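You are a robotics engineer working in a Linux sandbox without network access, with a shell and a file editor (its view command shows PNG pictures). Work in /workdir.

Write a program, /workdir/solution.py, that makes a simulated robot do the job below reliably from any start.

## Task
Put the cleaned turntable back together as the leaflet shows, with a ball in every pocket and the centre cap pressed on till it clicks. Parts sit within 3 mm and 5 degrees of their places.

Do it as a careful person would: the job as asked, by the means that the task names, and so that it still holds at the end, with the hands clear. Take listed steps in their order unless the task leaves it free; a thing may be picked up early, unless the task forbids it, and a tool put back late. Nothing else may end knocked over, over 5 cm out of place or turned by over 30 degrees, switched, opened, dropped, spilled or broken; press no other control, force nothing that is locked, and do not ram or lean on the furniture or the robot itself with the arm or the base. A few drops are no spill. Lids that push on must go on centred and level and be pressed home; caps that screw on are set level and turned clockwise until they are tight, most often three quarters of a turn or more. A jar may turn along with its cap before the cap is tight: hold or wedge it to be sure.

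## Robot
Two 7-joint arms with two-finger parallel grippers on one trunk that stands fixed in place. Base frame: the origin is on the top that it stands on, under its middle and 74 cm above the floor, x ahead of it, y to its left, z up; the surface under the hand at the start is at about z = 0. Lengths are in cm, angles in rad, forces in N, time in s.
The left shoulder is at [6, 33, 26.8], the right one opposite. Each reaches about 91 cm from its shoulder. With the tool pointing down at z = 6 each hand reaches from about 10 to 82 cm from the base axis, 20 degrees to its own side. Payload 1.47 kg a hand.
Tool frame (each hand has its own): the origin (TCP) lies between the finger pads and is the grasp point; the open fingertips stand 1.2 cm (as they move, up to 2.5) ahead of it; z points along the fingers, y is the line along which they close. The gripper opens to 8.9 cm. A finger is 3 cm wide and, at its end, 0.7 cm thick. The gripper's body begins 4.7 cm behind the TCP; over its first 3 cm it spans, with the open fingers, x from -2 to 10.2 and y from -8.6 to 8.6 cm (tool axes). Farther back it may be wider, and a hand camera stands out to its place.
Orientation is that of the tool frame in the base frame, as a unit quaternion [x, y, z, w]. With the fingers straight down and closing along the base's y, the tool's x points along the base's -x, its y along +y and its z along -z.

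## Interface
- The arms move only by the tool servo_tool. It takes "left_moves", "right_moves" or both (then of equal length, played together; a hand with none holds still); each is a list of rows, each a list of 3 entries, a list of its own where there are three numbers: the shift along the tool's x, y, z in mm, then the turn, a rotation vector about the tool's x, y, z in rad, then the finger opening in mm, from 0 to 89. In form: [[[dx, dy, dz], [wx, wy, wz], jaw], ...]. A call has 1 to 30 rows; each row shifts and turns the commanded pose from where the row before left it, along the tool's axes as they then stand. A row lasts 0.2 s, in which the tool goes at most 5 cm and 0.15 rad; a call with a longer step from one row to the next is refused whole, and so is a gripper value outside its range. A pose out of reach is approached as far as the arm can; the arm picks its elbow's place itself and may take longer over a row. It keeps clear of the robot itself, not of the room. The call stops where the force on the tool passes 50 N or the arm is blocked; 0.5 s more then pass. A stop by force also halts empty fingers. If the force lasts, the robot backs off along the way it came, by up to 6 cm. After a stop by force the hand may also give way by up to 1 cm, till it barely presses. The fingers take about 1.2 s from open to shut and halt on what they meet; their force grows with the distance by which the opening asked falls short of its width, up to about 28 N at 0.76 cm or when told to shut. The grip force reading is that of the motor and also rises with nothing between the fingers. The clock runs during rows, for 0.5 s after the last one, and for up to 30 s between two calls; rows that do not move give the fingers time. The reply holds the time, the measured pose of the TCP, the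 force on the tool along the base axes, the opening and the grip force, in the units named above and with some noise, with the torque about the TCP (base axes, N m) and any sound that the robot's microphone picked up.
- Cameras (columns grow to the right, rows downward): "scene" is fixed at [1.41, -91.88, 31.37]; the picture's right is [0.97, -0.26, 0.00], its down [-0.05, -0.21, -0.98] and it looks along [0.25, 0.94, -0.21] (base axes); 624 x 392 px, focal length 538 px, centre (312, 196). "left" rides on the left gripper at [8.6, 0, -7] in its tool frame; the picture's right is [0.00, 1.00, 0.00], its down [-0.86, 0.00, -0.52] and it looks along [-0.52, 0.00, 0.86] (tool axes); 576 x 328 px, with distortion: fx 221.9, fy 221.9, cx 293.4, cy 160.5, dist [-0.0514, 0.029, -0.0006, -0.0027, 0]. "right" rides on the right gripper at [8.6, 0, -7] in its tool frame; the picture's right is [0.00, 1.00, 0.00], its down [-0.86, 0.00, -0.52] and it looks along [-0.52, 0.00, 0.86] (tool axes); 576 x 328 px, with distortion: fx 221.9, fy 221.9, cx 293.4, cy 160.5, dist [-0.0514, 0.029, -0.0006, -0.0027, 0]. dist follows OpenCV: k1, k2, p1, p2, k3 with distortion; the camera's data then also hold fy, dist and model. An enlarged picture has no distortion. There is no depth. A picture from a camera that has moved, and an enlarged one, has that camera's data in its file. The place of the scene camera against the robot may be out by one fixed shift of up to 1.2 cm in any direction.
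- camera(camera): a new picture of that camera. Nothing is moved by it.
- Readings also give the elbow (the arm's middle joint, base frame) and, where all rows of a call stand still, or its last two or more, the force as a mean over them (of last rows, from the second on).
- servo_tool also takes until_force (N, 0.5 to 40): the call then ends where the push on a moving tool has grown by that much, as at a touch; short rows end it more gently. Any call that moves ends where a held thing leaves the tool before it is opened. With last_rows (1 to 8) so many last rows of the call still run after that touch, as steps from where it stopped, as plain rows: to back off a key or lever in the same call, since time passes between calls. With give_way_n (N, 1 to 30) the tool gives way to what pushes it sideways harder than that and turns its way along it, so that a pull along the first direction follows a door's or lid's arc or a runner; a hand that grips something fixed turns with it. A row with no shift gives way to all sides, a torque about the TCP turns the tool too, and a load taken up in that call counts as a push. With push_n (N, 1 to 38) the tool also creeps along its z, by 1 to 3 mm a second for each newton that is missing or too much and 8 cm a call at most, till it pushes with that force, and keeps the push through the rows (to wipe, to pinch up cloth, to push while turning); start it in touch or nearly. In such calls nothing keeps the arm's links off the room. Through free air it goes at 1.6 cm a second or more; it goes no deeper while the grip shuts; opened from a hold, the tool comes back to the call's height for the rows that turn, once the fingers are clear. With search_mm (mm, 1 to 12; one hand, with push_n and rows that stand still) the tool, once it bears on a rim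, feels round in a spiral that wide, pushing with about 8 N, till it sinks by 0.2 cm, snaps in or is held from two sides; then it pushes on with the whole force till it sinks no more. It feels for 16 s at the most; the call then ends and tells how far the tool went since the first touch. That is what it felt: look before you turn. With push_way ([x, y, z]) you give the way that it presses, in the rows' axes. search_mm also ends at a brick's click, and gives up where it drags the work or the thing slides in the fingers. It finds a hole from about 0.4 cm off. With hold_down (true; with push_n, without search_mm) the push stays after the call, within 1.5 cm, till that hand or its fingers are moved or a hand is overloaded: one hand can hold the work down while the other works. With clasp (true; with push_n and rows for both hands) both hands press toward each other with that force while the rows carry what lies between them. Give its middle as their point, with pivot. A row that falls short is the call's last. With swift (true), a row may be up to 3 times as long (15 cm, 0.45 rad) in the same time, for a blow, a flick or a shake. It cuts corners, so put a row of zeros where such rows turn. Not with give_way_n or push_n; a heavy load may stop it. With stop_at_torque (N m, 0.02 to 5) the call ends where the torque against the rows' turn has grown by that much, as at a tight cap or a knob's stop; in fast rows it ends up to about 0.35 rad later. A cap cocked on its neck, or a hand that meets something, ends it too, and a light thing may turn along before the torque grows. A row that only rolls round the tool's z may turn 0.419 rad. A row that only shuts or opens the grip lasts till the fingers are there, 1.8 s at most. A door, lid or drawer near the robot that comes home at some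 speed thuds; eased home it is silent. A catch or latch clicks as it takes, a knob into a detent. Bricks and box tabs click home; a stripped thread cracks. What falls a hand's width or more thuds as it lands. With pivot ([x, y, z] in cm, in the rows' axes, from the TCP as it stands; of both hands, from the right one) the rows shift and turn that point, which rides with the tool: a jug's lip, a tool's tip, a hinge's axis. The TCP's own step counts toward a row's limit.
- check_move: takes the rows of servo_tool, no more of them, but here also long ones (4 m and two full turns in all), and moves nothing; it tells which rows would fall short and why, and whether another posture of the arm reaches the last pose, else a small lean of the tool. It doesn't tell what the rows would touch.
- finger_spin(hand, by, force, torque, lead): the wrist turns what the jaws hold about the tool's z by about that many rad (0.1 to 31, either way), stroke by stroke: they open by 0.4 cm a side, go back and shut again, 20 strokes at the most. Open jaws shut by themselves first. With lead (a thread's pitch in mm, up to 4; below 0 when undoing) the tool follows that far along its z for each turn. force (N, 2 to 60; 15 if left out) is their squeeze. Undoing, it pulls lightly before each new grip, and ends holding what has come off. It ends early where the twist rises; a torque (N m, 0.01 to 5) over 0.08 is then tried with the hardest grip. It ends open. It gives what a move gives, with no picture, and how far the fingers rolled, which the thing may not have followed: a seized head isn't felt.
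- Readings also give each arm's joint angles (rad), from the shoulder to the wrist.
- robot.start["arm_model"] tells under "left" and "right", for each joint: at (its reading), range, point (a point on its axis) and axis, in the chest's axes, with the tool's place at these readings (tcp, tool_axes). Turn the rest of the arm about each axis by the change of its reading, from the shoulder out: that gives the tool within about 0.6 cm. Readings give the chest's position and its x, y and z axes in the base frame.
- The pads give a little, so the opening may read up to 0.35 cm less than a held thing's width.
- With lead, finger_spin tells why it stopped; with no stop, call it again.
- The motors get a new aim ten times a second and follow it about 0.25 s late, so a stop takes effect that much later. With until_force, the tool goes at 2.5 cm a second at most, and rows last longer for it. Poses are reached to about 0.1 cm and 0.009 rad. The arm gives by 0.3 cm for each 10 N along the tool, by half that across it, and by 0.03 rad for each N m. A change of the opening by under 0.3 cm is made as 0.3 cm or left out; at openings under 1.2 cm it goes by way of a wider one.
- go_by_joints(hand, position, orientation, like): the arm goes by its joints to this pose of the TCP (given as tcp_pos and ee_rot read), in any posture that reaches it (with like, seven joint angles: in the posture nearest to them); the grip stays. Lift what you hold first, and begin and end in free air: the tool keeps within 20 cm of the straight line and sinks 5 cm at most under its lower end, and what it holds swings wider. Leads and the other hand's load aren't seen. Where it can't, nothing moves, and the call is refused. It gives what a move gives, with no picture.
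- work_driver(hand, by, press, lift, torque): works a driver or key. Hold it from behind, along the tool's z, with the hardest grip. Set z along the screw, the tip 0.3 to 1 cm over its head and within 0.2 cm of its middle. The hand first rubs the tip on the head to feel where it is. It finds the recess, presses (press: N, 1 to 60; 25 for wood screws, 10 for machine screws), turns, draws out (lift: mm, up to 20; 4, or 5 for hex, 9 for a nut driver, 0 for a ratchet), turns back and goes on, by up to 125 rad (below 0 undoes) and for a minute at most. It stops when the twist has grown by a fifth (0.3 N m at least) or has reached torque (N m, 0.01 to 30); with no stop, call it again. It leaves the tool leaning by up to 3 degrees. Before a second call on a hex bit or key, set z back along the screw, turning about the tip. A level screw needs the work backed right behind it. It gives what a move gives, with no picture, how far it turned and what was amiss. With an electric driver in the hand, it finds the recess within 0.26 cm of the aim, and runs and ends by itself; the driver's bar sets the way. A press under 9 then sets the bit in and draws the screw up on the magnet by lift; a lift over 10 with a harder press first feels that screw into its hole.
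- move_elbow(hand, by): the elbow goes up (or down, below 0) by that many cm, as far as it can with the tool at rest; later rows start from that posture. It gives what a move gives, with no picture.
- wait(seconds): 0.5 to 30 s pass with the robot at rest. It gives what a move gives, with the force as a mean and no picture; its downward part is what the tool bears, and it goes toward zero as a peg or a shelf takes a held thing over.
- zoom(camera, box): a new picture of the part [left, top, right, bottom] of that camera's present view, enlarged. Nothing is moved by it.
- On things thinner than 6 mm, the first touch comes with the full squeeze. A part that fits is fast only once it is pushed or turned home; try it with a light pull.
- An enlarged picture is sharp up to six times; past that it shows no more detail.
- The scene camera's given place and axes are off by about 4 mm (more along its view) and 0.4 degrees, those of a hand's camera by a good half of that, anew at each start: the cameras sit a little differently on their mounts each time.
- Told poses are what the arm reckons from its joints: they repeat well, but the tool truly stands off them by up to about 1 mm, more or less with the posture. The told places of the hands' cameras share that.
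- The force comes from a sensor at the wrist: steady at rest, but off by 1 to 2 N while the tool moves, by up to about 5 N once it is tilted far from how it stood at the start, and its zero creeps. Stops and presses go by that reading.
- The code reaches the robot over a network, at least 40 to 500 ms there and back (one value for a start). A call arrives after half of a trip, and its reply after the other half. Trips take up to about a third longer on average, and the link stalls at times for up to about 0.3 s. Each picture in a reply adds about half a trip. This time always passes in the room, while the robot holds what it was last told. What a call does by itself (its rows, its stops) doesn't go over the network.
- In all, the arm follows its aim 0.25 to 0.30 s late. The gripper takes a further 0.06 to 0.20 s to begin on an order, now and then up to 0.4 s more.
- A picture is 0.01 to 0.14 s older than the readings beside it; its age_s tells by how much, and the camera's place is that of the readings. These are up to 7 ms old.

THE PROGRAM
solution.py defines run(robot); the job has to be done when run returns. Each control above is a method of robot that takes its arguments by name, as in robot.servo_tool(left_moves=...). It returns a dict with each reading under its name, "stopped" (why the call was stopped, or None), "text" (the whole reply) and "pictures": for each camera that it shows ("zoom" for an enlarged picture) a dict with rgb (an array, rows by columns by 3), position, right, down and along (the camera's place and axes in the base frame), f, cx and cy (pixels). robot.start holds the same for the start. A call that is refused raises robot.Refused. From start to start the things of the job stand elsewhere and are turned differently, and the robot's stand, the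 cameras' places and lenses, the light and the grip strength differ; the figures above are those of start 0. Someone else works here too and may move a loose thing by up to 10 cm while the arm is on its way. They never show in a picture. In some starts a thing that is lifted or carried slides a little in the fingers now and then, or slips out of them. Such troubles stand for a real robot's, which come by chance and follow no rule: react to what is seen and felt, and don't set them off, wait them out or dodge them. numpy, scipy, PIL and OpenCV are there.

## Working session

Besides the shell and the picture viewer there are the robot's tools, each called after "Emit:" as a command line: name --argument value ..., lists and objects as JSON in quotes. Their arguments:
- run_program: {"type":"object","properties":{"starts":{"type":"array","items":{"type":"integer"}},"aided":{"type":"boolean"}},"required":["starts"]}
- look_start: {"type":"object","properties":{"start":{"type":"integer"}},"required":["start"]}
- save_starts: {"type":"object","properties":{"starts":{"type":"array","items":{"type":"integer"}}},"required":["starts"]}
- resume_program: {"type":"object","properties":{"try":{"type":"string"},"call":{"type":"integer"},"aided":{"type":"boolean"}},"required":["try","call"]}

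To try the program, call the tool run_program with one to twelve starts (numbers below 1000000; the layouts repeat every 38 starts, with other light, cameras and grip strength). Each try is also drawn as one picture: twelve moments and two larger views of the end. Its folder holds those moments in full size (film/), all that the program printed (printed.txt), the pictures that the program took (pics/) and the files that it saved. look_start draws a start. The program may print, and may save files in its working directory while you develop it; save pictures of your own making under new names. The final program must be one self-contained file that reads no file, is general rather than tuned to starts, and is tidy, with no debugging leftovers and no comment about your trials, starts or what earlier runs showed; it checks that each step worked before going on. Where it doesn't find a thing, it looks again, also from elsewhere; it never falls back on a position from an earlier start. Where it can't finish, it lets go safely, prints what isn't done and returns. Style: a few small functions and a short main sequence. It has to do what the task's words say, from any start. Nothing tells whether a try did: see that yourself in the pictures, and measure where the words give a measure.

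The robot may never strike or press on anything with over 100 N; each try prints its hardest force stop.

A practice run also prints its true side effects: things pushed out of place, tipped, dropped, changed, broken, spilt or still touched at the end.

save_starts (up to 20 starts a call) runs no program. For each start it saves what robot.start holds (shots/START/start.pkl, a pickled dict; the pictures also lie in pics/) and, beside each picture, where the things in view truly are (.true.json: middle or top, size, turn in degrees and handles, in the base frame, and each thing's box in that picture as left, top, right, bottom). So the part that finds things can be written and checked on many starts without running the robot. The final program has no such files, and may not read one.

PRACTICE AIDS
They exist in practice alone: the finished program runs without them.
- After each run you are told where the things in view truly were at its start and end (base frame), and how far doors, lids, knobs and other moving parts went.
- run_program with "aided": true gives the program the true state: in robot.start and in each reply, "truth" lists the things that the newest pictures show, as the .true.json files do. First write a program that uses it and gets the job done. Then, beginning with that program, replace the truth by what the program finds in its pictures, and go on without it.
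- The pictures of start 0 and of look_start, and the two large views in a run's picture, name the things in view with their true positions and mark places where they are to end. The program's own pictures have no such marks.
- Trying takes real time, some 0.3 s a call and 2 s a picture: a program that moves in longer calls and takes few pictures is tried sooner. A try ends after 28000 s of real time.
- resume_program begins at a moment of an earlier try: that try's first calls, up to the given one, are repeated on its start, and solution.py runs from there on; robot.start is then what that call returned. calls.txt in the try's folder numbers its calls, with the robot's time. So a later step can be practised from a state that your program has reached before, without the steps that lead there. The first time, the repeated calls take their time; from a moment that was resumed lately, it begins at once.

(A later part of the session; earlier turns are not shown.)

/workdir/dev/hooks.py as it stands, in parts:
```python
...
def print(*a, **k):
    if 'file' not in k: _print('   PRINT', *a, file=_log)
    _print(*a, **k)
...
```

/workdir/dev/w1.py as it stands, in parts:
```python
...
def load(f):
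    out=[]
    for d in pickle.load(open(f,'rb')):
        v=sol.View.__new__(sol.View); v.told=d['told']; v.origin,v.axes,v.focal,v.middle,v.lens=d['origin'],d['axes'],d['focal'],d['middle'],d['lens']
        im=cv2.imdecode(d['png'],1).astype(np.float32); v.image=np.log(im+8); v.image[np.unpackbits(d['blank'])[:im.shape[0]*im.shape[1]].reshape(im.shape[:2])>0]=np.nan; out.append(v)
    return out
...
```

```bash
cd /workdir/dev && cat s3.py
```

```text
# ---------------------------------------------------------------------------------- getting ready

def get_ready(bench):
    """Brings both arms into a roomy posture, finds the parts and calibrates the hand cameras."""
    for arm in bench.arms:
        arm.shift(UP * (36 - arm.pos[2]))
    for arm in sorted(bench.arms, key=lambda arm: -arm.pos[1] * np.sign(arm.base[1])):
        arm.settle_posture(*arm.pose(np.sign(arm.base[1]) * 0.7, 32, 34, 0.0))
    while bench.axis is None:
        if bench.surveys == 3:
            raise Trouble("the foot is not to be seen")
        bench.survey()
    for arm in bench.arms[::-1]:
        calibrate(bench, arm)
    bench.note()


def calibrate(bench, arm):
    """Finds how the camera sits on the hand from views of the bare foot."""
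    bench.make_way(arm)
    views, spots = [], []
    for height, twist, aside in ((25, -1.3, 0), (16, -1.3, 4), (16, 0, 0), (16, 1.3, -4), (25, 1.3, 0)):
        rot = facing(arm.bearing(bench.axis) + twist)
        bench.travel(arm, bench.axis + UP * height + rot[:, 1] * aside, rot)
        view = arm.look(bench.axis + UP * FOOT.height, 7.5)
        spot = recognise(view, FOOT.rims, bench.axis, 1.5)
        if spot is not None:
            views.append(view)
            spots.append(spot)
    if len(views) < 4:
        raise Trouble("the foot is not clearly seen from close by")
    arm.fix = mount_error(views, spots)


# ---------------------------------------------------------------------------------- taking and leaving

def check_hold(arm):
    if arm.part and not arm.holds():
        raise Trouble(f"the {arm.part.name} has slipped")


def go(arm, poses, **how):
    there = arm.follow(poses, **how)
    check_hold(arm)
    if not there:
        raise Trouble(f"the {arm.side} arm was stopped on its way")


def approach(bench, ways, alone=True, **how):
    """Of the ways (cost, arm, poses), starts the cheapest that is in reach; returns its arm and poses."""
    options = sorted(((cost + extra, slack, arm, poses) for cost, arm, poses in ways
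                      for slack, extra in ((0.8, 0), (0, 3))), key=lambda option: option[0])
    for _, slack, arm, poses in (option for option in options if option[0] < options[0][0] + 15):
        if alone and arm.part is None:
            bench.make_way(arm)
            if arm.elbow_sags():
                bench.park(arm)
        path = bench.route(arm, (arm.pos, arm.rot), poses[0], arm.outline())
        if arm.can_follow(path + poses[1:], slack):
            bench.blocked.append(poses[-1])
            go(arm, path, **how)
            bench.blocked.pop()
            return arm, poses
    bench.blocked += [(arm.pos, arm.rot) for arm in bench.arms if arm.part]
    raise Trouble("there is no way for a hand to get where it is needed")


def effort(arm, pos, rot):
    """A cost for going to a pose: strain there, twist on the way, and a change of arms."""
    twist = arm.polar(pos, rot)[3] - arm.polar(arm.pos, arm.rot)[3]
    return arm.strain(pos, rot) + abs(twist) / 4 + arm.parked


def grip_point(part, spot, rot):
    """Where the TCP goes to take a part. A tilted hand takes it near the pads' lower corner."""
    lean = rot[2, 0]
    tip = spot + UP * (part.tip + abs(lean) / 4) + rot[:, 0] * np.clip(lean * 4.5, -0.9, 0.9)
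    return tip - rot[:, 2] * tip_reach(part.grip)


def grip_ways(bench, part, spot, grips):
    """Ways down to the grips (arm, aim, orientation), the cheaper the better they keep clear of all else."""
    crowding, hand = bench.crowding(but=spot), hand_points(part.grip + 1.4)
    for arm, aim, rot in grips:
        pos = grip_point(part, aim, rot)
        cost = crowding(pos + hand @ rot.T) + arm.strain(pos, rot) + 6 * abs(rot[2, 0]) + 0.3 * arm.parked
        yield cost + bench.failures(pos, rot), arm, [(pos + UP * 6, rot), (pos, rot)]


def hover_over(bench, part, spot):
    """Brings the best placed hand over a loose part; returns its arm."""
    choices = itertools.product(bench.arms, TWISTS, (0, 0.2, -0.2, 0.4, -0.4, -0.6, -0.8))
    grips = [(arm, spot, facing(arm.bearing(spot) + twist, tilt)) for arm, twist, tilt in choices]
    return approach(bench, grip_ways(bench, part, spot, grips), jaw=part.grip + 1.4)[0]


def sighted(bench, part, spot, sight):
    """Passes on what a close look at a loose part has found, and notes it if that was nothing."""
    if sight is None:
        bench.misses.append((part, spot))
        raise Trouble(f"the {part.name} is not where it was seen")
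    return sight


def take(bench, arm, part, spot, goal):
    """Goes down to the goal, grips the part and lifts it a little. A disc may lean, and so lie higher."""
    arm.follow([(goal + UP * 5, arm.rot)])
    high = arm.feel(goal - arm.pos, 5)
    leans = part in (CAGE, RACE) and bool(arm.reply["stopped"])
    if high > (2.5 if leans else 0.3):
        bench.blocked.append((goal, arm.rot))
        raise Trouble(f"the fingers do not get down round the {part.name}")
    arm.set_jaw(0)
    arm.note_load(part, spot + UP * high * leans)
    arm.offset[1] = 0
    if not arm.holds():
        release(arm)
        raise Trouble(f"the fingers did not close on the {part.name}")
    go(arm, [(arm.pos + UP * 1.5, arm.rot)], step=0.8)
    if leans:
        raise Trouble(f"the {part.name} has to be laid flat first")


def pick(bench, part, spot):
    """Takes a part off the table from above; returns the arm that holds it."""
    arm = hover_over(bench, part, spot)
    seen = sighted(bench, part, spot, arm.locate(part, spot, 1.5))
    take(bench, arm, part, seen, grip_point(part, seen, arm.rot))
    bench.forget(spot)
    return arm


def stand_up(bench, spot):
    """Takes the fallen bush near one end with a tilted hand, and sets it down turned by a right angle."""
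    view = hover_over(bench, FALLEN, spot).look(spot + UP, 5)
    seen, heading = sighted(bench, FALLEN, spot, fallen_lie(view, spot))
    ways = []
    for tilts, along, extra in (((-0.85, 0.55), 0.9, 0), ((0, 0.2, -0.2, 0.4, -0.4), 0, 8)):
        grips = [(arm, seen + spokes(1, yaw)[0] * along * np.sign(tilt), facing(yaw, tilt))
                 for arm, yaw, tilt in itertools.product(bench.arms, (heading, heading + np.pi), tilts)]
        ways += [(cost + extra, arm, poses) for cost, arm, poses in grip_ways(bench, FALLEN, spot, grips)]
    arm, (_, (goal, rot)) = approach(bench, ways, jaw=FALLEN.grip + 1.4)
    take(bench, arm, FALLEN, seen, goal)
    bench.forget(spot)
    if abs(rot[2, 0]) < 0.45:
        raise Trouble("the fallen bush has to be laid where there is more room first")
    arm.part = BUSH
    set_down(bench, arm, pitch=-np.sign(rot[2, 0]) * np.pi / 2)
    bench.park(arm)


def spun(arm, spot):
    """The orientations at a spot that differ from the present one only by a turn about the upright."""
    yaw = arm.bearing(arm.pos) + arm.polar(arm.pos, arm.rot)[3]
    return [turned(UP * (arm.bearing(spot) + twist - yaw)) @ arm.rot for twist in TWISTS]


def release(arm):
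    """Opens the fingers and draws them back clear of the part."""
    wider, back = (2, 7) if arm.part is PLATTER else (0.8, 1.5)
    arm.set_jaw(max(arm.width, arm.part.grip) + wider)
    arm.part = None
    arm.shift(-arm.rot[:, 2] * back, step=1)


def set_down(bench, arm, pitch=0.0):
    """Stands the held part on a free patch of table, with the hand turned by pitch about its closing line."""
    part, grid = arm.part, bench.grid[::8, ::8]
    room = ndimage.distance_transform_edt(bench.heights() < 0)[::8, ::8] * bench.STEP - part.radius
    handy = (room > 3) & (apart(grid, bench.axis) > 20) & (abs(grid[..., 0] - 33) < 16) & (abs(grid[..., 1]) < 50)
    crowding, outline, ways = bench.crowding(), arm.outline(), []
    for spot, spare in zip(grid[handy], room[handy]):
        for rot in spun(arm, spot)[::5] @ turned([0, pitch, 0]):
            pos, _ = arm.carrying_to(spot, rot)
            cost = crowding(pos + outline @ rot.T) + effort(arm, pos, rot) + apart(pos, arm.pos) / 20 + 10 / spare
            ways.append((cost, arm, [(pos + UP * 2, rot), (pos, rot)]))
    approach(bench, ways, step=2.5)
    arm.feel(-UP * 3, 4, step=0.2)
    bench.loose.insert(0, (part, arm.load_spot() * [1, 1, 0]))
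    release(arm)


# ---------------------------------------------------------------------------------- on the foot

def viewpoint(bench, rot, height):
    """The pose from which the camera looks down on the turntable."""
    return bench.axis + UP * height - rot[:, 0] * [4, 4, 0], rot


def level_ways(bench, arms, poses_for):
    """Ways for a level hand over the turntable; poses_for gives their poses from the orientation."""
    ways = []
    for arm, twist in itertools.product(arms, TWISTS):
        poses = poses_for(facing(arm.bearing(bench.axis) + twist))
        ways.append((effort(arm, *poses[-1]), arm, poses))
    return ways


def inspect(bench):
    """Brings an empty hand's camera over the turntable; returns its arm."""
    return approach(bench, level_ways(bench, bench.arms, lambda rot: [viewpoint(bench, rot, 18)]), jaw=7)[0]


def find_axis(bench, arm):
    """Measures anew where the turntable stands, by the part of it that shows best."""
    part = {BUSH: FOOT, BALL: CAGE, RACE: SPINDLE}.get(bench.mounted[-1], bench.mounted[-1])
    spot = arm.locate(part, bench.axis + UP * part.seat, 1.2)
    if spot is None:
        raise Trouble("the turntable is not where it was seen")
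    bench.axis = spot * [1, 1, 0]


def slide_on(bench, arm):
    """Lets the held part down the axis, feeling round for the way in if it is stopped too soon."""
    part = arm.part
    enough, goal = WAY_DOWN[part]
    arm.follow([arm.carrying_to(bench.axis + UP * height, arm.rot) for height in (arm.load_spot()[2], 12)], step=1)
    arm.feel(UP * (goal - 0.1 - arm.load_spot()[2]), 5, step=0.15)
    check_hold(arm)
    if arm.load_spot()[2] > enough:
        arm.push(9, search_mm=5)
        check_hold(arm)
        if arm.load_spot()[2] > enough and "sank" not in (arm.reply["stopped"] or ""):
            arm.shift(UP * 2, step=1)
            raise Trouble(f"the {part.name} does not go on")


def put_on(bench, part, spot):
    """Fetches a part and slides it onto the spindle."""
    arm = pick(bench, part, spot)
    ways = []
    for rot in spun(arm, bench.axis):
        poses = [arm.carrying_to(place, rot) for place in (viewpoint(bench, rot, 12.8)[0], bench.axis + UP * part.seat)]
        ways.append((effort(arm, *poses[-1]), arm, poses))
    approach(bench, ways, step=2.5)
    find_axis(bench, arm)
    slide_on(bench, arm)
    release(arm)


def press_home(bench, part):
    """Presses on a part with the fingertips, as hard as is needed, till it is felt to be home."""
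    home, jaw = part.seat + part.face, 0 if part is CAP else 3.9

    def poses_for(rot):
        return [(bench.axis + UP * (height + tip_reach(jaw)), rot) for height in (13, home)]

    arm, _ = approach(bench, level_ways(bench, bench.arms, poses_for), jaw=jaw)
    arm.set_jaw(jaw)
    arm.feel(UP * (home - 0.1 - arm.tip_height()), 4, step=0.3)
    force, rock = 8, 0.0
    for _ in range(14):
        before = arm.tip_height()
        arm.push(force, rock, **({"pivot": [0, 0, 2.4]} if rock else {"give_way_n": 2}))
        error = arm.tip_height() - home
        if error < -0.25 or error < 0.18 and (part is not CAP or bench.heard("snap")):
            break
        if before - arm.tip_height() < 0.3:
            force, rock = min(38, force + 6), 0.05 * (force == 38 and not rock)
    arm.shift(UP * 2, jaw=jaw + 0.8, step=1)
    if abs(error) > 0.25:
        raise Trouble(f"the {part.name} is not felt at its seat")


def count_balls(bench):
    """Looks which of the cage's pockets are still empty."""
    arm = inspect(bench)
    find_axis(bench, arm)
    middle = bench.axis + UP * CAGE.seat
    view = arm.look(middle, 6)
    way = spokes(160)
    yellow = view.sample(view.image @ YELLOW, (middle + way * POCKET_CIRCLE + UP * 0.3)[None])[0]
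    wave = (way[:, 0] + 1j * way[:, 1]) ** POCKETS
    phase = np.angle(np.nansum((np.nanmean(yellow) - yellow) * wave)) / POCKETS
    bench.pockets = [spot for spot in middle + spokes(POCKETS, phase) * POCKET_CIRCLE if not has_ball(view, spot)]
    bench.mounted = [FOOT, BUSH, CAGE] + [BALL] * (POCKETS - len(bench.pockets))


def put_ball(bench, _, spot):
    """Fetches a ball and lets it down into an empty pocket, with the fingers clear of its neighbours."""
    arm = pick(bench, BALL, spot)
    ways = []
    for pocket, flip, tilt in itertools.product(bench.pockets, (0, np.pi), (0, 0.2, -0.2)):
        rot = facing(np.arctan2(*(pocket - bench.axis)[1::-1]) + flip, tilt)
        poses = [arm.carrying_to(pocket + UP * height, rot) for height in (2.5, 0.3 + abs(tilt))]
        ways.append((effort(arm, *poses[1]) + 8 * abs(tilt) + apart(pocket, spot) / 8, arm, poses))
    _, (_, (pos, _)) = approach(bench, ways, step=2.5)
    left = arm.feel(pos - arm.pos, 4, step=0.2)
    check_hold(arm)
    if left > 0.4:
        raise Trouble("the ball does not go into its pocket")
    release(arm)


# ---------------------------------------------------------------------------------- the platter

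def rim_grip(spot, heading, side, tipped, dip, width, depth):
    """The pose with the lower finger that far under the rim of the platter, tipped on its hub."""
    ahead = spokes(1, heading)[0]
    rot = facing(heading - side * np.pi / 2, 0, side * (np.pi / 2 - dip))
    rim = spot + ahead * (3.5 - 13.5 * np.cos(tipped) + 2 * np.sin(tipped))
    rim = rim + UP * (13.5 * np.sin(tipped) + 2 * np.cos(tipped) - 0.1)
    normal = ahead * np.sin(dip) + UP * np.cos(dip)
    return rim + rot[:, 2] * (depth - tip_reach(width)) + normal * width / 2, rot


def rim_poses(spot, heading, side):
    """Over the rim, before it, under it, with the rim raised, and with the platter lifted level."""
    under, rot = rim_grip(spot, heading, side, 0, 0.385, 8.9, 2.1)
    before = under - spokes(1, heading)[0] * 3
    raised = rim_grip(spot, heading, side, 0.26, 0.26, 1.6, 3.5)
    level = rim_grip(spot + UP * 6.5, heading, side, 0, 0, 1.0, 3.5)
    return [(before + UP * 5, rot), (before, rot), (under, rot), raised, level]


def carry_poses(bench, arm, spot, heading, side, swing):
    """The platter's way to over the spindle: low at first, clear of the arm's base, swinging round evenly."""
    shares = np.linspace(0, 1, 9)[1:]
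    spots = spot + np.outer(shares, bench.axis - spot)
    spots += (spots - arm.base) * np.maximum(0, 21.5 / apart(spots, arm.base) - 1)[:, None]
    spots[:, 2] = np.interp(apart(spots, bench.axis), [19, 27], [12.5, 6.5])
    return [rim_grip(place, heading + swing * share, side, 0, 0, 1.0, 3.5) for share, place in zip(shares, spots)]


def posture_cost(bench, arm, poses):
    """A cost for a way on which the forearm comes near things, or a joint near its stop or has to race."""
    postures, forearm = arm.rehearse(bench.route(arm, (arm.pos, arm.rot), poses[0], arm.outline()) + poses[1:])
    low, high = arm.model["range"].T
    spare = np.minimum(postures - low, high - postures).min()
    near = max(bench.gauge(7.5)(forearm), 10 - forearm[:, 2].min())
    return 5 * max(0, near) + 40 * max(0, 0.3 - spare) + 20 * max(0, abs(np.diff(postures, axis=0)).max() - 0.22)


def rim_ways(bench, arm, spot, seen):
    """Ways to come at the platter's rim, each with the way on from there to its seat."""
    crowding, hand, ways = bench.crowding(but=spot), hand_points(8.9), []
    for side, heading in itertools.product((1, -1), np.arange(24) * np.pi / 12):
        poses = rim_poses(seen, heading, side)
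        cost = sum(crowding(pos + hand @ rot.T) for pos, rot in poses[1:3])
        cost += arm.strain(*poses[2]) + bench.failures(*poses[2])
        pos, rot = poses[-1]
        laden = np.vstack([hand_points(1.0), (seen + UP * 6.5 + part_points(PLATTER) - pos) @ rot])
        for swing in np.linspace(-2, 2, 9):
            carry = carry_poses(bench, arm, seen, heading, side, swing)
            seated = carry[-1][0] - UP * 4.6, carry[-1][1]
            worst = max(crowding(pos + laden @ rot.T) + arm.strain(pos, rot) for pos, rot in carry[1::2])
            ways.append((cost + worst + abs(swing) / 3, poses + carry + [seated]))
    for cost, poses in sorted(ways, key=lambda way: way[0])[:90]:
        yield cost + posture_cost(bench, arm, poses), arm, poses


def pick_platter(bench, arm, spot):
    """Slides a finger under the platter's rim and pinches it; returns the poses that lead to the spindle."""
    ways = []
    for twist in TWISTS:
        rot = facing(arm.bearing(spot) + twist)
        pose = spot + UP * 22 + rot[:, 0] * 2, rot
        ways.append((effort(arm, *pose), arm, [pose]))
    approach(bench, ways, alone=False, jaw=8.9)
    seen = sighted(bench, PLATTER, spot, arm.locate(PLATTER, spot, 1.5))
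    _, poses = approach(bench, rim_ways(bench, arm, spot, seen), alone=False)
    over, before, under, raised, level, *carry = arm.way_back = poses[:-1]
    for start, (pos, _) in ((over, before), (before, under)):
        if arm.feel(pos - arm.pos, 6) > 0.4:
            arm.follow([start], step=1)
            bench.blocked.append(under)
            raise Trouble("the finger met something on its way under the platter")
    arm.follow([raised], jaw=1.6, step=0.3, turn=0.01)
    arm.set_jaw(0)
    arm.part, arm.offset = PLATTER, (seen + UP * 8 - level[0]) @ level[1]
    check_hold(arm)
    bench.forget(spot)
    go(arm, [level], step=0.6, turn=0.04)
    return carry


def put_back_platter(_, arm):
    """Takes the platter back by the way it came."""
    over, before, under, raised, *carry = arm.way_back
    nearest = np.argmin([np.linalg.norm(pos - arm.pos) for pos, _ in carry])
    if arm.follow(carry[nearest::-1], step=2, turn=0.08):
        arm.follow([raised], step=0.4, turn=0.03)
        arm.part = None
        arm.set_jaw(1.6)
        arm.follow([under], jaw=8.9, step=0.3, turn=0.01)
        arm.follow([before, over], step=1)


def put_platter(bench, _, spot):
    """The hand on the platter's side brings it by its rim, while the other one watches from above."""
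    arm, watcher = bench.arms[::1 if spot[1] > bench.axis[1] else -1]
    approach(bench, level_ways(bench, [watcher], lambda rot: [(bench.axis + UP * 29 - rot[:, 0], rot)]), jaw=8.9)
    find_axis(bench, watcher)
    for pose in pick_platter(bench, arm, spot):
        go(arm, [pose], step=0.5, turn=0.03, until_force=6)
    seen = watcher.locate(PLATTER, arm.load_spot(), 2)
    if seen is None:
        raise Trouble("the platter is not seen over the spindle")
    arm.note_load(PLATTER, seen)
    slide_on(bench, arm)
    release(arm)


# ---------------------------------------------------------------------------------- the job

def check_seat(bench, part):
    """Makes sure that the part is home, and notes it as mounted."""
    if part is BALL:
        before = bench.lacks(BALL)
        count_balls(bench)
        if 0 < before <= bench.lacks(BALL):
            raise Trouble("no more pockets are filled than before")
        return
    if part in (BUSH, CAP):
        mark = SPINDLE if part is BUSH else CAP
        if inspect(bench).locate(mark, bench.axis + UP * mark.seat, 0.8) is None:
            raise Trouble(f"the {part.name} is not seen on the spindle")
    if part is not BUSH:
        press_home(bench, part)
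    if part is CAP and not bench.heard("snap"):
        raise Trouble("the cap did not click")
    bench.mounted.append(part)


def mount(bench, part):
    """Mounts one such part. One that is not on the table may have got onto the turntable already."""
    cap = bench.find(CAP)
    if part is PLATTER and cap is not None and apart(cap, bench.axis) < PLATTER.radius + 5:
        set_down(bench, pick(bench, CAP, cap))
    if part is BUSH and bench.find(FALLEN) is not None:
        stand_up(bench, bench.find(FALLEN))
    if part is BALL and not bench.pockets:
        count_balls(bench)
    spot = bench.find(part)
    if spot is not None and bench.lacks(part):
        {BALL: put_ball, PLATTER: put_platter}.get(part, put_on)(bench, part, spot)
    check_seat(bench, part)


def let_go(bench):
    """Puts down what the hands hold and parks them."""
    for arm in sorted(bench.arms, key=Arm.laden):
        if arm.laden():
            with contextlib.suppress(Trouble):
                (put_back_platter if arm.part is PLATTER else set_down)(bench, arm)
        if arm.laden():
            arm.feel(-UP * arm.load_spot()[2], 4)
        if arm.part:
            release(arm)
        bench.park(arm)


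def persist(bench, step, *args):
    """Tries a step till it works; after a trouble it frees the hands and looks over the table anew."""
    for tries_left in range(7, -1, -1):
        try:
            return step(bench, *args)
        except Trouble as trouble:
            if not tries_left:
                raise
            print(f"Once more, as {trouble}.")
        let_go(bench)
        bench.survey()


def run(robot):
    warnings.simplefilter("ignore", RuntimeWarning)
    bench = Bench(robot)
    try:
        get_ready(bench)
        for part in ORDER:
            while bench.lacks(part):
                persist(bench, mount, part)
        print("The turntable is together, and its cap has clicked.")
    except (Trouble, robot.Refused) as trouble:
        print(f"Stopped, as {trouble}. Not mounted:", ", ".join(part.name for part in ORDER if bench.lacks(part)))
    let_go(bench)
```

```bash
cd /workdir/dev && cat w1.py && echo ------- && cat w4.py && echo ------ && cat hooks.py && echo ----- && cat ctx.py && cat mk.sh && ls
```

```text
import sys,glob,pickle,re,numpy as np,cv2
sys.path.insert(0,'/tmp'); import sol
def load(f):
    out=[]
    for d in pickle.load(open(f,'rb')):
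        v=sol.View.__new__(sol.View); v.told=d['told']; v.origin,v.axes,v.focal,v.middle,v.lens=d['origin'],d['axes'],d['focal'],d['middle'],d['lens']
        im=cv2.imdecode(d['png'],1).astype(np.float32); v.image=np.log(im+8); v.image[np.unpackbits(d['blank'])[:im.shape[0]*im.shape[1]].reshape(im.shape[:2])>0]=np.nan; out.append(v)
    return out
if __name__=='__main__':
    grid=sol.mesh(np.array([-10.,-85]),np.array([80.,85]),0.5); ims=[]
    for f in sorted(glob.glob('/workdir/runs/0[23]9*/survey*.pkl')):
        fx=float(re.search(r'SURVEY \[ *(\S+)',open(f.rsplit('/',1)[0]+'/log.txt').read())[1])
        h=sol.bulk(load(f),grid)
        hid=h>0
        first=len(hid)-np.minimum.accumulate(hid[::-1],0).sum(0)
        x=-10+first*0.5
        print(f.split('/')[3][4:],f[-5],fx,np.percentile(x[50:-50],[35,50,65])-fx,end=' | ')
        ims.append(cv2.resize((h*9).astype(np.uint8)[::-1,::-1],None,fx=.6,fy=.6,interpolation=cv2.INTER_AREA))
    while len(ims)%6: ims.append(ims[0]*0)
    cv2.imwrite('/workdir/a.png',np.vstack([np.hstack([np.pad(i,2,constant_values=128) for i in ims[k:k+6]]) for k in range(0,min(len(ims),48),6)]))
-------
from w1 import *
import types,warnings,json; warnings.simplefilter('ignore')
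from multiprocessing import Pool
from scipy import ndimage
def leaflet(n):
  for f in glob.glob(f'/workdir/shots/{n%38}/pics/*.true.json'):
    d=json.load(open(f)); d=d if isinstance(d,list) else d.get('things',d)
    t=[t for t in d if t['name']=='leaflet']
    if t: return t[0]
def one(f):
    n=int(f.split('start')[1].split('/')[0]); g=sol.mesh(np.array([-10.,-85]),np.array([80.,85]),0.5); V=load(f)
    return f,leaflet(n),sol.bulk(V,g).astype(np.float16),sol.wall_line(V,g[g[:,0,0]>50])
if __name__=='__main__':
    F=[f for f in sorted(glob.glob('/workdir/runs/0[234]*/survey*.pkl')) if f.split('/')[3][:3] in ('029','031','038','039','040') and not ('start108' in f and int(f.split('survey')[1][:-4])>3)]
    with Pool(4) as p: R=p.map(one,F)
    pickle.dump(R,open('/tmp/bulks.pkl','wb')); print(len(R))
------


# ======================= development hooks (not part of the final program) =======================
import pickle, sys, traceback, time as _time
np.set_printoptions(precision=2, suppress=True, linewidth=200)
_log = open("log.txt", "w", buffering=1)
_NAME = {FALLEN:'brass bush',FOOT:'turntable foot',BUSH:'brass bush',CAGE:'ball cage',BALL:'steel ball',RACE:'top race',PLATTER:'turntable platter',CAP:'centre cap'}
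_S = dict(n=0, truth=None, pic=0, last=None, t=0, all={})
_KNOWN = {'stopped','text','time_s','pictures','truth','chest position','chest axes'}
def L(*a): print(*a, file=_log)
def _who():
    f = sys._getframe(2); out = []
    while f and f.f_code.co_name not in ('run', '_run'):
        out.append(f.f_code.co_name); f = f.f_back
    return '<'.join(n for n in out if n not in ('servo', 'call', '<lambda>', 'persist', 'locate', 'look', 'follow'))[:60]
class _Proxy:
    def __init__(s, r): s._r = r; s.start = r.start; s.Refused = r.Refused
    def __getattr__(s, name):
        def call(**k):
            _S['n'] += 1
            try: r = getattr(s._r, name)(**k)
            except s.Refused as e: L(_S['n'], name, 'REFUSED', e, _who()); raise
            if r.get('truth'): _S['truth'] = r['truth']
            if name == 'camera':
                if _S['n'] - _S.get('lastcam', 0) > 8: _S['all'] = {}
                _S['lastcam'] = _S['n']
                for t in r.get('truth') or []:
                    _S.setdefault('full', {})[t['name'] + (str(t['centre']) if 'ball' in t['name'][-4:] else '')] = t
                    if t['name'] in _NAME.values(): _S['all'][t['name'].split()[-1] + str(tuple(t['centre']))] = t['tilt']
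            if name in ('camera', 'zoom'):
                _S['pic'] += 1; p = list(r['pictures'].values())[0]; _S['last'] = (p, k['camera'])
                L(_S['n'], name, k['camera'], 'pic', _S['pic'], _who())
                for a in _S.get('arms', []):
                    if a.part and r.get('truth'):
                        T = [t for t in r['truth'] if t['name'] == _NAME[a.part]]
                        if T:
                            c = a.load_spot() + UP * a.part.height / 2; t = min(T, key=lambda t: np.linalg.norm(t['centre'] - c))
                            L('   HELD', a.part.name, 'true-est in tool axes', (t['centre'] - c) @ a.axes, 'tilt', t['tilt'], 'lean', round(a.axes[2, 0], 2))
            elif name == 'check_move':
                if 'short' in r['text']: L(_S['n'], 'check', r['text'][0], r['text'][r['text'].find('(row'):][:60])
            else:
                h = k.get('hand') or ('left' if 'left_moves' in k else 'right'); _S['t'] = r['time_s']; _S['state'] = {a: b for a, b in r.items() if a not in ('pictures', 'truth')}
                extra = {a: b for a, b in r.items() if a not in _KNOWN and not a.startswith(('left', 'right', 'stop'))}
                L(_S['n'], f"t={r['time_s']}", h[0], r[h+'_tcp_pos'], 'F', r[h+'_wrist_force'], 'w', r[h+'_width'], 'g', r[h+'_grip_force'], _who(),
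                  *(['M', r[h+'_moment'], 'q', r[h+'_joint angles']] if '_platter' in _who() else []), (r['stopped'] or '').replace('the force on the tool changed by as much as was asked','TOUCH').split('; the commanded')[0], extra or '')
            return r
        return call
def _true(part, spot):
    T = [t for t in (_S['truth'] or []) if t['name'] == _NAME.get(part, 'turntable foot')]
    if not T: return ''
    t = min(T, key=lambda t: apart(np.array(t['centre']), spot))
    return f"TRUE d={(np.array(t['centre']) - spot)[:2]} z={t['foot_top_z'][0]} tilt={t['tilt']}"
def _keep(view, tag, **more):
    p, h = _S['last']; name = f"v{_S['pic']:03d}_{tag}"
    pickle.dump(dict({a: b for a, b in p.items() if a != 'rgb'}, jpg=cv2.imencode('.png', p['rgb'])[1], origin=view.origin, axes=view.axes, blank=np.packbits(np.isnan(view.image[..., 0])), truth=_S['truth'], state=_S.get('state'), hand=h, **more), open(name + '.pkl', 'wb'))
    return name
_recognise, _fit_rim = recognise, fit_rim
def fit_rim(view, rim, spot):
    _S['fit'] = _fit_rim(view, rim, spot); return _S['fit']
_likeness = likeness
def likeness(views, part, grid, *a):
    _S['score'] = _likeness(views, part, grid, *a); return _S['score']
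def recognise(view, rims, guess, slack):
    out = _recognise(view, rims, guess, slack); spot, radius, share = _S['fit']
    part = next(p for p in (FOOT, BUSH, CAGE, BALL, RACE, PLATTER, CAP, SPINDLE) if any(rims[0] is r for r in p.rims))
    name = _keep(view, part.name.split()[-1], guess=guess, slack=slack, part=part.name)
    L('   SEE' if out is not None else '   MISS', part.name, spot, 'off', (spot - guess)[:2], f"dr={radius - rims[0].radius:.3f} q={share:.2f} s={_S['score'].max():.2f}", _true(part, spot), 'z0', round(guess[2], 2))
    im = _S['last'][0]['rgb'][..., ::-1].copy(); im[np.isnan(view.image[..., 0])] //= 2
    for u in view.pixels(spot + spokes(40) * radius + UP * rims[0].far): cv2.circle(im, tuple(int(v) for v in u), 1, (0, 255, 0) if out is not None else (0, 0, 255), -1)
    cv2.imwrite(name + '.jpg', im)
    return out
_fallen_lie = fallen_lie
def fallen_lie(view, guess):
    out = _fallen_lie(view, guess); name = _keep(view, 'fallen', guess=guess); cv2.imwrite(name + '.jpg', _S['last'][0]['rgb'][..., ::-1])
    L('   LIE', out and (out[0], np.degrees(out[1])), _true(BUSH, out[0] if out else guess), [t['yaw'] for t in _S['truth'] or [] if t['name'] == 'brass bush'])
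    return out
_has_ball = has_ball
def has_ball(view, spot):
    if _S.get('kept') != _S['pic']:
        _S['kept'] = _S['pic']; _S['spots'] = []; cv2.imwrite(f"v{_S['pic']:03d}_pockets.jpg", _S['last'][0]['rgb'][..., ::-1])
    out = _has_ball(view, spot); _S['spots'].append((spot, out))
    if len(_S['spots']) == 8: _keep(view, 'pockets', spots=_S['spots']); L('   POCKETS', ''.join('o' if b else '.' for _, b in _S['spots']))
    return out
_note = Bench.note
def _note2(s):
    _S['arms'] = s.arms; _note(s); pickle.dump([dict(told=v.told, origin=v.origin, axes=v.axes, focal=v.focal, middle=v.middle, lens=v.lens, png=cv2.imencode('.png', np.nan_to_num(np.exp(v.image) - 7.5).astype(np.uint8))[1], blank=np.packbits(np.isnan(v.image[..., 0]))) for _, v in s.views], open(f'survey{s.surveys}.pkl', 'wb')); L('   SURVEY', s.axis, [(p.name.split()[-1], tuple(map(float, v[:2]))) for p, v in s.loose])
    if s.surveys > 1: L('   TRUTH', sorted(_S['all'].items()))
    cv2.imwrite(f"map{s.surveys}.jpg", cv2.applyColorMap((np.maximum(s.heights(), -2) * 8 + 16).astype(np.uint8), cv2.COLORMAP_JET)[::-1, ::-1])
Bench.note = _note2
_mount_error = mount_error
def mount_error(*a):
    x = _mount_error(*a); L('   FIX', x[:3], np.degrees(x[3:])); return x
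_approach = approach
def approach(bench, ways, **k):
    ways = list(ways); arm, poses = _approach(bench, ways, **k)
    L('   WAY', arm.side, 'cost', round(next(c for c, _, p in ways if p is poses), 1), 'best', round(min(w[0] for w in ways), 1), 'polar', arm.polar(*poses[-1])[3:], sys._getframe(1).f_code.co_name)
    return arm, poses
_print = print
def print(*a, **k):
    if 'file' not in k: _print('   PRINT', *a, file=_log)
    _print(*a, **k)
_run = run
def run(robot):
    try: _run(_Proxy(robot))
    except BaseException: L(traceback.format_exc()); print(traceback.format_exc()[-200:])
    L('END', _S['t'], 'calls', _S['n'], 'pics', _S['pic'])
-----
import sys,re
d,b,a=sys.argv[1],int(sys.argv[2]),int(sys.argv[3]); which=int(sys.argv[4]) if len(sys.argv)>4 else 0
L=open(f'/workdir/runs/{d}/log.txt').read().split('\n')
i=[i for i,l in enumerate(L) if 'PRINT' in l][which]
for l in L[i-b:i+a+1]:
    l=re.sub(r' q \[.*?\]','',l); l=re.sub(r'(<\w+)+',lambda m:'<'.join(m[0].split('<')[:3]).replace('approach<approach','approach'),l); print(l[:200])
for l in L[i:]:
    if 'TRUTH' in l: print(re.sub(r"\('ball\([^)]*, 6\.\d\)', \d+\), ",'',l)[:500]); break
#!/bin/bash
cd /workdir/dev
if [ "$1" = final ]; then cat s1.py s2.py s3.py > ../solution.py; else cat s1.py s2.py s3.py hooks.py $@ > ../solution.py; fi
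python3 -m py_compile ../solution.py && wc -l ../solution.py
ctx.py
e1.py
e2.py
e3.py
e4.py
ed.py
hooks.py
k1.py
k2.py
k3.py
k4.py
lb.py
lb2.py
ld.py
mk.sh
mkres.py
p1.py
p2.py
quick.py
res.py
s1.py
s1_old.py
s1_v2.py
s1_v3.py
s1_v4.py
s2.py
s2_old.py
s2_v2.py
s2_v3.py
s2_v4.py
s3.py
s3_old.py
s3_v2.py
s3_v3.py
s3_v4.py
sumlog.py
t1.py
t2.py
t3.py
t4.py
t5.py
t6.py
w1.py
w2.py
w3.py
w4.py
x.py
x1.py
x2.py
y.py
```

```bash
cd /workdir/dev && python3 ctx.py 040_start116 10 2 0; echo; python3 ctx.py 040_start118 10 2 0
```

```text
   POCKETS oo...ooo
239 t=529.5 r [57.71, -20.69, 8.77] F [-0.4, 0.3, -0.1] w 2.88 g 0.0 go<approach  
   WAY right cost 1.6 best 1.6 polar [0.78 0.   0.  ] hover_over
240 zoom right pic 41 pick<put_ball<mount
   SEE ball [ 58.24 -20.43   0.  ] off [0.49 0.32] dr=-0.012 q=0.83 s=0.67 TRUE d=[0.06 0.03] z=0.0 tilt=0 z0 0.0
241 t=531.3 r [58.28, -20.38, 7.69] F [-0.2, 0.4, 0.0] w 2.88 g 0.1 take<pick<put_ball  
242 t=534.9 r [58.27, -20.36, 2.79] F [-0.4, 0.4, -0.2] w 2.88 g 0.1 feel<take<pick  
243 t=536.6 r [58.25, -20.37, 2.79] F [-0.5, 0.4, -0.1] w 1.6 g 28.0 set_jaw<take<pick  
244 t=538.0 r [58.21, -20.34, 4.37] F [-0.3, 0.5, -0.1] w 1.6 g 27.5 go<take<pick  
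247 t=543.4 r [50.13, 0.23, 17.8] F [-1.0, 1.7, -0.5] w 1.6 g 27.5 go<approach stopped in row 18 (right hand): the force on the tool passed its limit at 64 N (the readings are from after the stop) 
   PRINT Once more, as the right arm was stopped on its way.
250 t=551.4 r [45.94, -37.29, 4.88] F [-0.2, 0.3, -0.4] w 1.6 g 28.1 go<approach  
   WAY right cost 2.6 best 2.6 polar [ 0.   -0.09  0.02] set_down
   TRUTH [('ball(10.8, 6.6, 0.8)', 0), ('ball(46.1, -37.2, 0.8)', 7), ('ball(59.3, -16.5, 0.8)', 0), ('bush(28.6, 12.0, 7.9)', 0), ('cage(28.6, 12.0, 6.8)', 0), ('cap(27.6, -9.4, 0.6)', 0), ('foot(28.6, 12.0, 5.3)', 0), ('platter(31.9, 50.2, 1.5)', 0), ('race(33.5, 28.9, 0.9)', 0)]

   WAY right cost 3.7 best 3.7 polar [0.74 0.   0.  ] put_ball
162 t=316.7 r [34.41, 12.92, 9.27] F [0.5, 0.5, 0.4] w 1.6 g 28.2 feel<put_ball<mount  
163 t=318.0 r [34.4, 12.93, 9.26] F [0.6, 0.5, 0.5] w 2.43 g 0.1 set_jaw<release<put_ball  
164 t=319.0 r [34.4, 12.94, 10.72] F [0.5, 0.4, 0.2] w 2.43 g 0.0 shift<release<put_ball  
166 t=321.4 r [34.39, 12.87, 34.02] F [0.9, 0.3, -0.1] w 2.43 g 0.0 rise<park<approach  
168 t=329.0 r [12.39, -74.23, 33.85] F [0.5, 0.5, 0.2] w 2.43 g 0.0 park<approach  
169 t=330.1 r [8.77, -74.82, 33.86] F [0.7, 0.6, 0.4] w 2.43 g 0.1 park<approach  
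170 t=332.4 r [8.95, -74.9, 33.99] F [0.6, 0.4, 0.3] w 2.43 g 0.0 settle_posture<park<approach  
173 t=339.5 r [37.81, 9.79, 34.67] F [0.8, 0.4, 0.2] w 6.32 g 0.1 go<approach  
174 t=341.1 r [34.78, 13.34, 18.7] F [0.3, 0.3, 0.2] w 7.04 g 0.0 go<approach  
   PRINT Once more, as the right arm was stopped on its way.
176 t=343.1 r [34.89, 13.23, 33.98] F [0.7, 0.1, -0.1] w 7.04 g 0.0 rise<park<let_go  
178 t=349.9 r [12.16, -74.19, 33.81] F [0.7, 0.4, 0.4] w 7.04 g 0.1 park<let_go  
   TRUTH [('ball(20.1, -12.8, 0.8)', 0), ('ball(20.2, 12.8, 0.8)', 0), ('ball(23.3, -16.5, 0.8)', 0), ('ball(46.6, -23.2, 0.8)', 0), ('ball(52.9, -15.2, 0.8)', 0), ('ball(57.3, -10.3, 0.8)', 0), ('bush(33.6, 17.0, 7.9)', 0), ('cage(33.7, 17.0, 6.7)', 0), ('cap(51.2, 42.9, 0.6)', 0), ('foot(33.6, 17.0, 5.3)', 0), ('platter(23.3, 53.3, 1.5)', 0), ('race(44.6, 31.5, 0.9)', 0)]
```

```bash
cd /workdir/dev && cat s1.py s2.py s3.py > /tmp/sol.py && cat > w5.py <<'EOF'
import sys,pickle,numpy as np,cv2
sys.path.insert(0,'/tmp'); import sol
R=pickle.load(open('/tmp/bulks.pkl','rb'))
print(R[0][1])
sel=[r for r in R if any(k in r[0] for k in ('040_start108','040_start116','040_start118','040_start114','040_start142'))]
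ims=[]
for f,t,h,wall in sel[:12]:
    h=h.astype(float)
    im=cv2.applyColorMap((h*9).astype(np.uint8),cv2.COLORMAP_JET); im=cv2.resize(im,None,fx=3,fy=3,interpolation=cv2.INTER_NEAREST)
    c=np.array(t['centre'][:2]); a=np.radians(t['yaw']); u=np.array([np.cos(a),np.sin(a)]); v=np.array([-u[1],u[0]]); s=t['size']
    P=[c+u*i*s[0]/2+v*j*s[1]/2 for i,j in ((1,1),(1,-1),(-1,-1),(-1,1))]
    P=((np.array(P)-[-10,-85])*6)[:,::-1].astype(np.int32); cv2.polylines(im,[P],True,(255,255,255),1)
    x0,y0=((c-[-10,-85])*6).astype(int); im=np.pad(im,((200,200),(200,200),(0,0)))[x0+200-100:x0+200+100,y0+200-190:y0+200+190][::-1,::-1].copy()
    cv2.putText(im,f.split('/')[3][4:]+f[-6:-4],(2,195),0,.5,(255,255,255)); ims.append(im)
while len(ims)%3: ims.append(ims[0]*0)
cv2.imwrite('/workdir/a.png',np.vstack([np.hstack(ims[k:k+3]) for k in range(0,len(ims),3)]))
EOF
python3 w5.py; ls /workdir/runs/040_start116/film | head -20
```

```text
{'name': 'leaflet', 'centre': [63.5, -3.0, 13.3], 'size': [42.0, 19.3, 26.5], 'yaw': -90.0, 'tilt': 0, 'foot_top_z': [0.0, 26.5], 'box': [366, 79, 555, 272]}
00_0s.png
01_41s.png
02_76s.png
03_134s.png
04_173s.png
05_249s.png
06_312s.png
07_432s.png
08_535s.png
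09_736s.png
10_864s.png
11_999s.png
```

View /workdir/a.png

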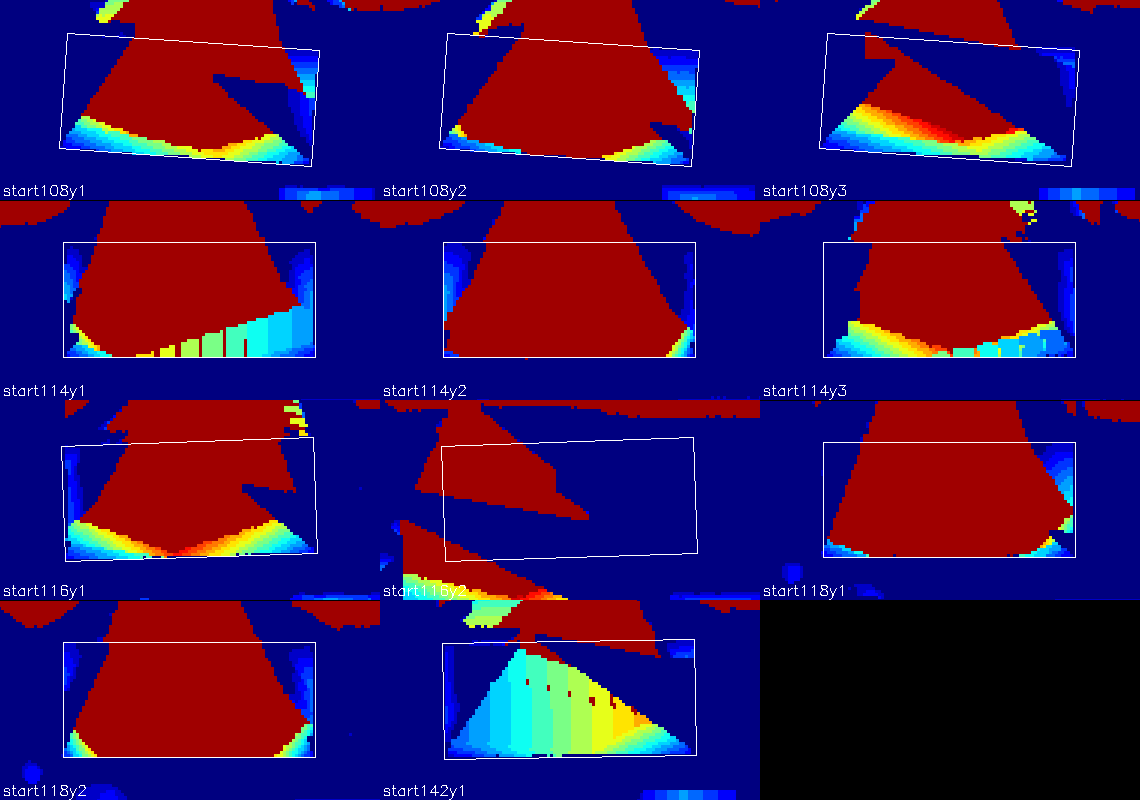

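```bash
cd /workdir && cat mont.py | head -30; ls runs/040_start116 | grep -v '^v' | head -30; python3 - <<'EOF'
import cv2,numpy as np,glob
F=sorted(glob.glob('/workdir/runs/040_start116/film/*.png'))
ims=[cv2.imread(f) for f in F]; print(ims[0].shape)
ims=[cv2.resize(i,(560,int(560*i.shape[0]/i.shape[1]))) for i in (ims[0],ims[7],ims[8],ims[9],ims[10],ims[11])]
cv2.imwrite('/workdir/a.png',np.vstack([np.hstack(ims[:3]),np.hstack(ims[3:])]))
EOF
```

```text
import cv2,numpy as np,sys,os
# mont.py dir cols scale names...
d,cols,sc=sys.argv[1],int(sys.argv[2]),float(sys.argv[3]);names=sys.argv[4:]
T=[]
for n in names:
    f=os.path.join(d,n if n.endswith(('.png','.jpg')) else n+'.png'); im=cv2.imread(f)
    W,H=int(576*sc),int(328*sc)
    t=np.zeros((H,W,3),np.uint8)
    if im is not None:
        k=min(W/im.shape[1],H/im.shape[0]); im=cv2.resize(im,None,fx=k,fy=k,interpolation=cv2.INTER_AREA if k<1 else cv2.INTER_CUBIC)[:H,:W]
        if os.environ.get('G'): im=(255*(im/255.)**float(os.environ['G'])).astype(np.uint8)
        t[:im.shape[0],:im.shape[1]]=im
    cv2.putText(t,os.path.basename(n),(4,14),0,.5,(0,255,0),1);T.append(t)
while len(T)%cols: T.append(T[0]*0)
cv2.imwrite(os.environ.get('O','/workdir/a.png'),np.vstack([np.hstack(T[i:i+cols]) for i in range(0,len(T),cols)]))
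calls.txt
film
film.png
log.txt
map1.jpg
map2.jpg
pics
printed.txt
solution.py
survey1.pkl
survey2.pkl
(400, 640, 3)
```

View /workdir/a.png

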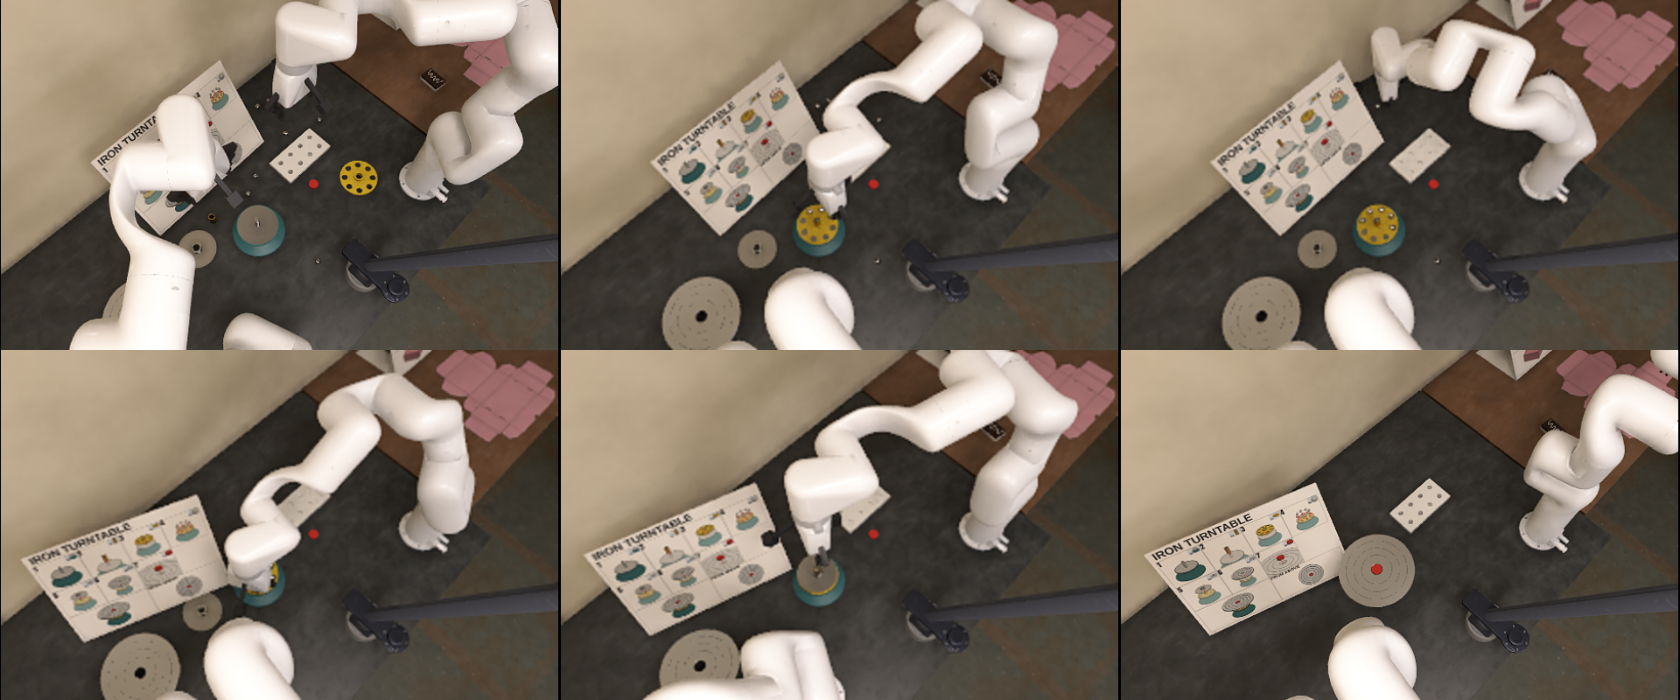

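```bash
cd /workdir && python3 - <<'EOF'
import json,glob,cv2,numpy as np
names={}
for n in range(38):
    for f in glob.glob(f'shots/{n}/pics/*.true.json'):
        d=json.load(open(f)); d=d if isinstance(d,list) else d.get('things',d)
        for t in d: names.setdefault(t['name'],{})[n]=t
for k,v in names.items():
    print(k,len(v),set(tuple(t['size']) for t in v.values()) if len(set(tuple(t['size']) for t in v.values()))<4 else 'varied')
print([(n,*t['centre'][:2],t['yaw']) for n,t in names['leaflet'].items()])
ims=[]
for n in (0,2,32,28):
    im=cv2.imread(glob.glob(f'shots/{n}/pics/*scene.png')[0]); c=json.load(open(glob.glob(f'shots/{n}/pics/*scene.json')[0]))
    t=names['leaflet'][n]; C=np.array(t['centre']); a=np.radians(t['yaw']); u=np.array([np.cos(a),np.sin(a),0]); v=np.array([-u[1],u[0],0])
    A=np.column_stack([c['right'],c['down'],c['along']])
    im=cv2.resize(im,None,fx=3,fy=3,interpolation=cv2.INTER_CUBIC)
    def px(p):
        l=(p-np.array(c['position']))@A; return tuple(int(x) for x in 3*(l[:2]/l[2]*c['f']+[c['cx'],c['cy']]))
    for i in (1,-1):
        P=[C+u*21*i+v*9.65*j+np.array([0,0,13.25*k]) for j,k in ((-1,-1),(1,-1),(1,1),(-1,1))]
        cv2.polylines(im,[np.array([px(p) for p in P])],True,(0,0,255),1)
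    x,y=px(C); ims.append(np.pad(im,((400,400),(400,400),(0,0)))[y+400-330:y+400+370,x+400-330:x+400+370])
cv2.imwrite('a.png',np.vstack([np.hstack(ims[:2]),np.hstack(ims[2:])]))
EOF
```

```text
brass bush 37 {(1.9, 1.9, 3.8)}
ball cage 38 {(11.3, 11.3, 1.5)}
steel ball 38 {(1.6, 1.6, 1.6)}
top race 38 {(10.8, 10.8, 1.8)}
turntable platter 38 {(20.0, 20.0, 3.0)}
centre cap 36 {(2.8, 2.8, 1.1)}
ball holder 36 {(17.5, 9.0, 1.4)}
leaflet 38 {(42.0, 19.3, 26.5)}
turntable foot 38 {(15.0, 15.0, 10.6)}
chocolate brownie 1 {(4.6, 7.0, 2.2)}
[(0, 63.5, -13.0, -90.0), (1, 63.5, -3.0, -90.0), (2, 57.4, 12.2, -88.0), (3, 63.5, 17.0, -90.0), (4, 63.5, 17.0, -90.0), (5, 62.5, 10.1, -91.0), (6, 62.7, -22.2, -88.0), (7, 63.1, 5.8, -90.0), (8, 62.0, 21.7, -92.0), (9, 63.5, 7.0, -90.0), (10, 63.0, -11.1, -89.0), (11, 57.5, 9.3, -90.0), (12, 62.8, 17.6, -90.0), (13, 63.5, 12.0, -90.0), (14, 63.5, -3.0, -90.0), (15, 62.5, 7.6, -88.0), (16, 63.5, 12.0, -90.0), (17, 63.5, 17.0, -90.0), (18, 63.5, 12.0, -90.0), (19, 63.0, 8.8, -89.0), (20, 63.5, -13.0, -90.0), (21, 58.5, 7.0, -90.0), (22, 62.9, -23.7, -90.0), (23, 63.5, 17.0, -90.0), (24, 53.5, 7.0, -90.0), (25, 63.5, 12.0, -90.0), (26, 63.5, 17.0, -90.0), (27, 63.1, 4.7, -91.0), (28, 51.6, 11.7, -89.0), (29, 60.9, 17.0, -90.0), (30, 53.5, 7.0, -90.0), (31, 63.5, 17.0, -90.0), (32, 56.2, 9.4, -94.0), (33, 62.8, 20.7, -89.0), (34, 63.5, 17.0, -90.0), (35, 62.4, 1.0, -93.0), (36, 63.1, 18.4, -91.0), (37, 63.5, -23.0, -90.0)]
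```

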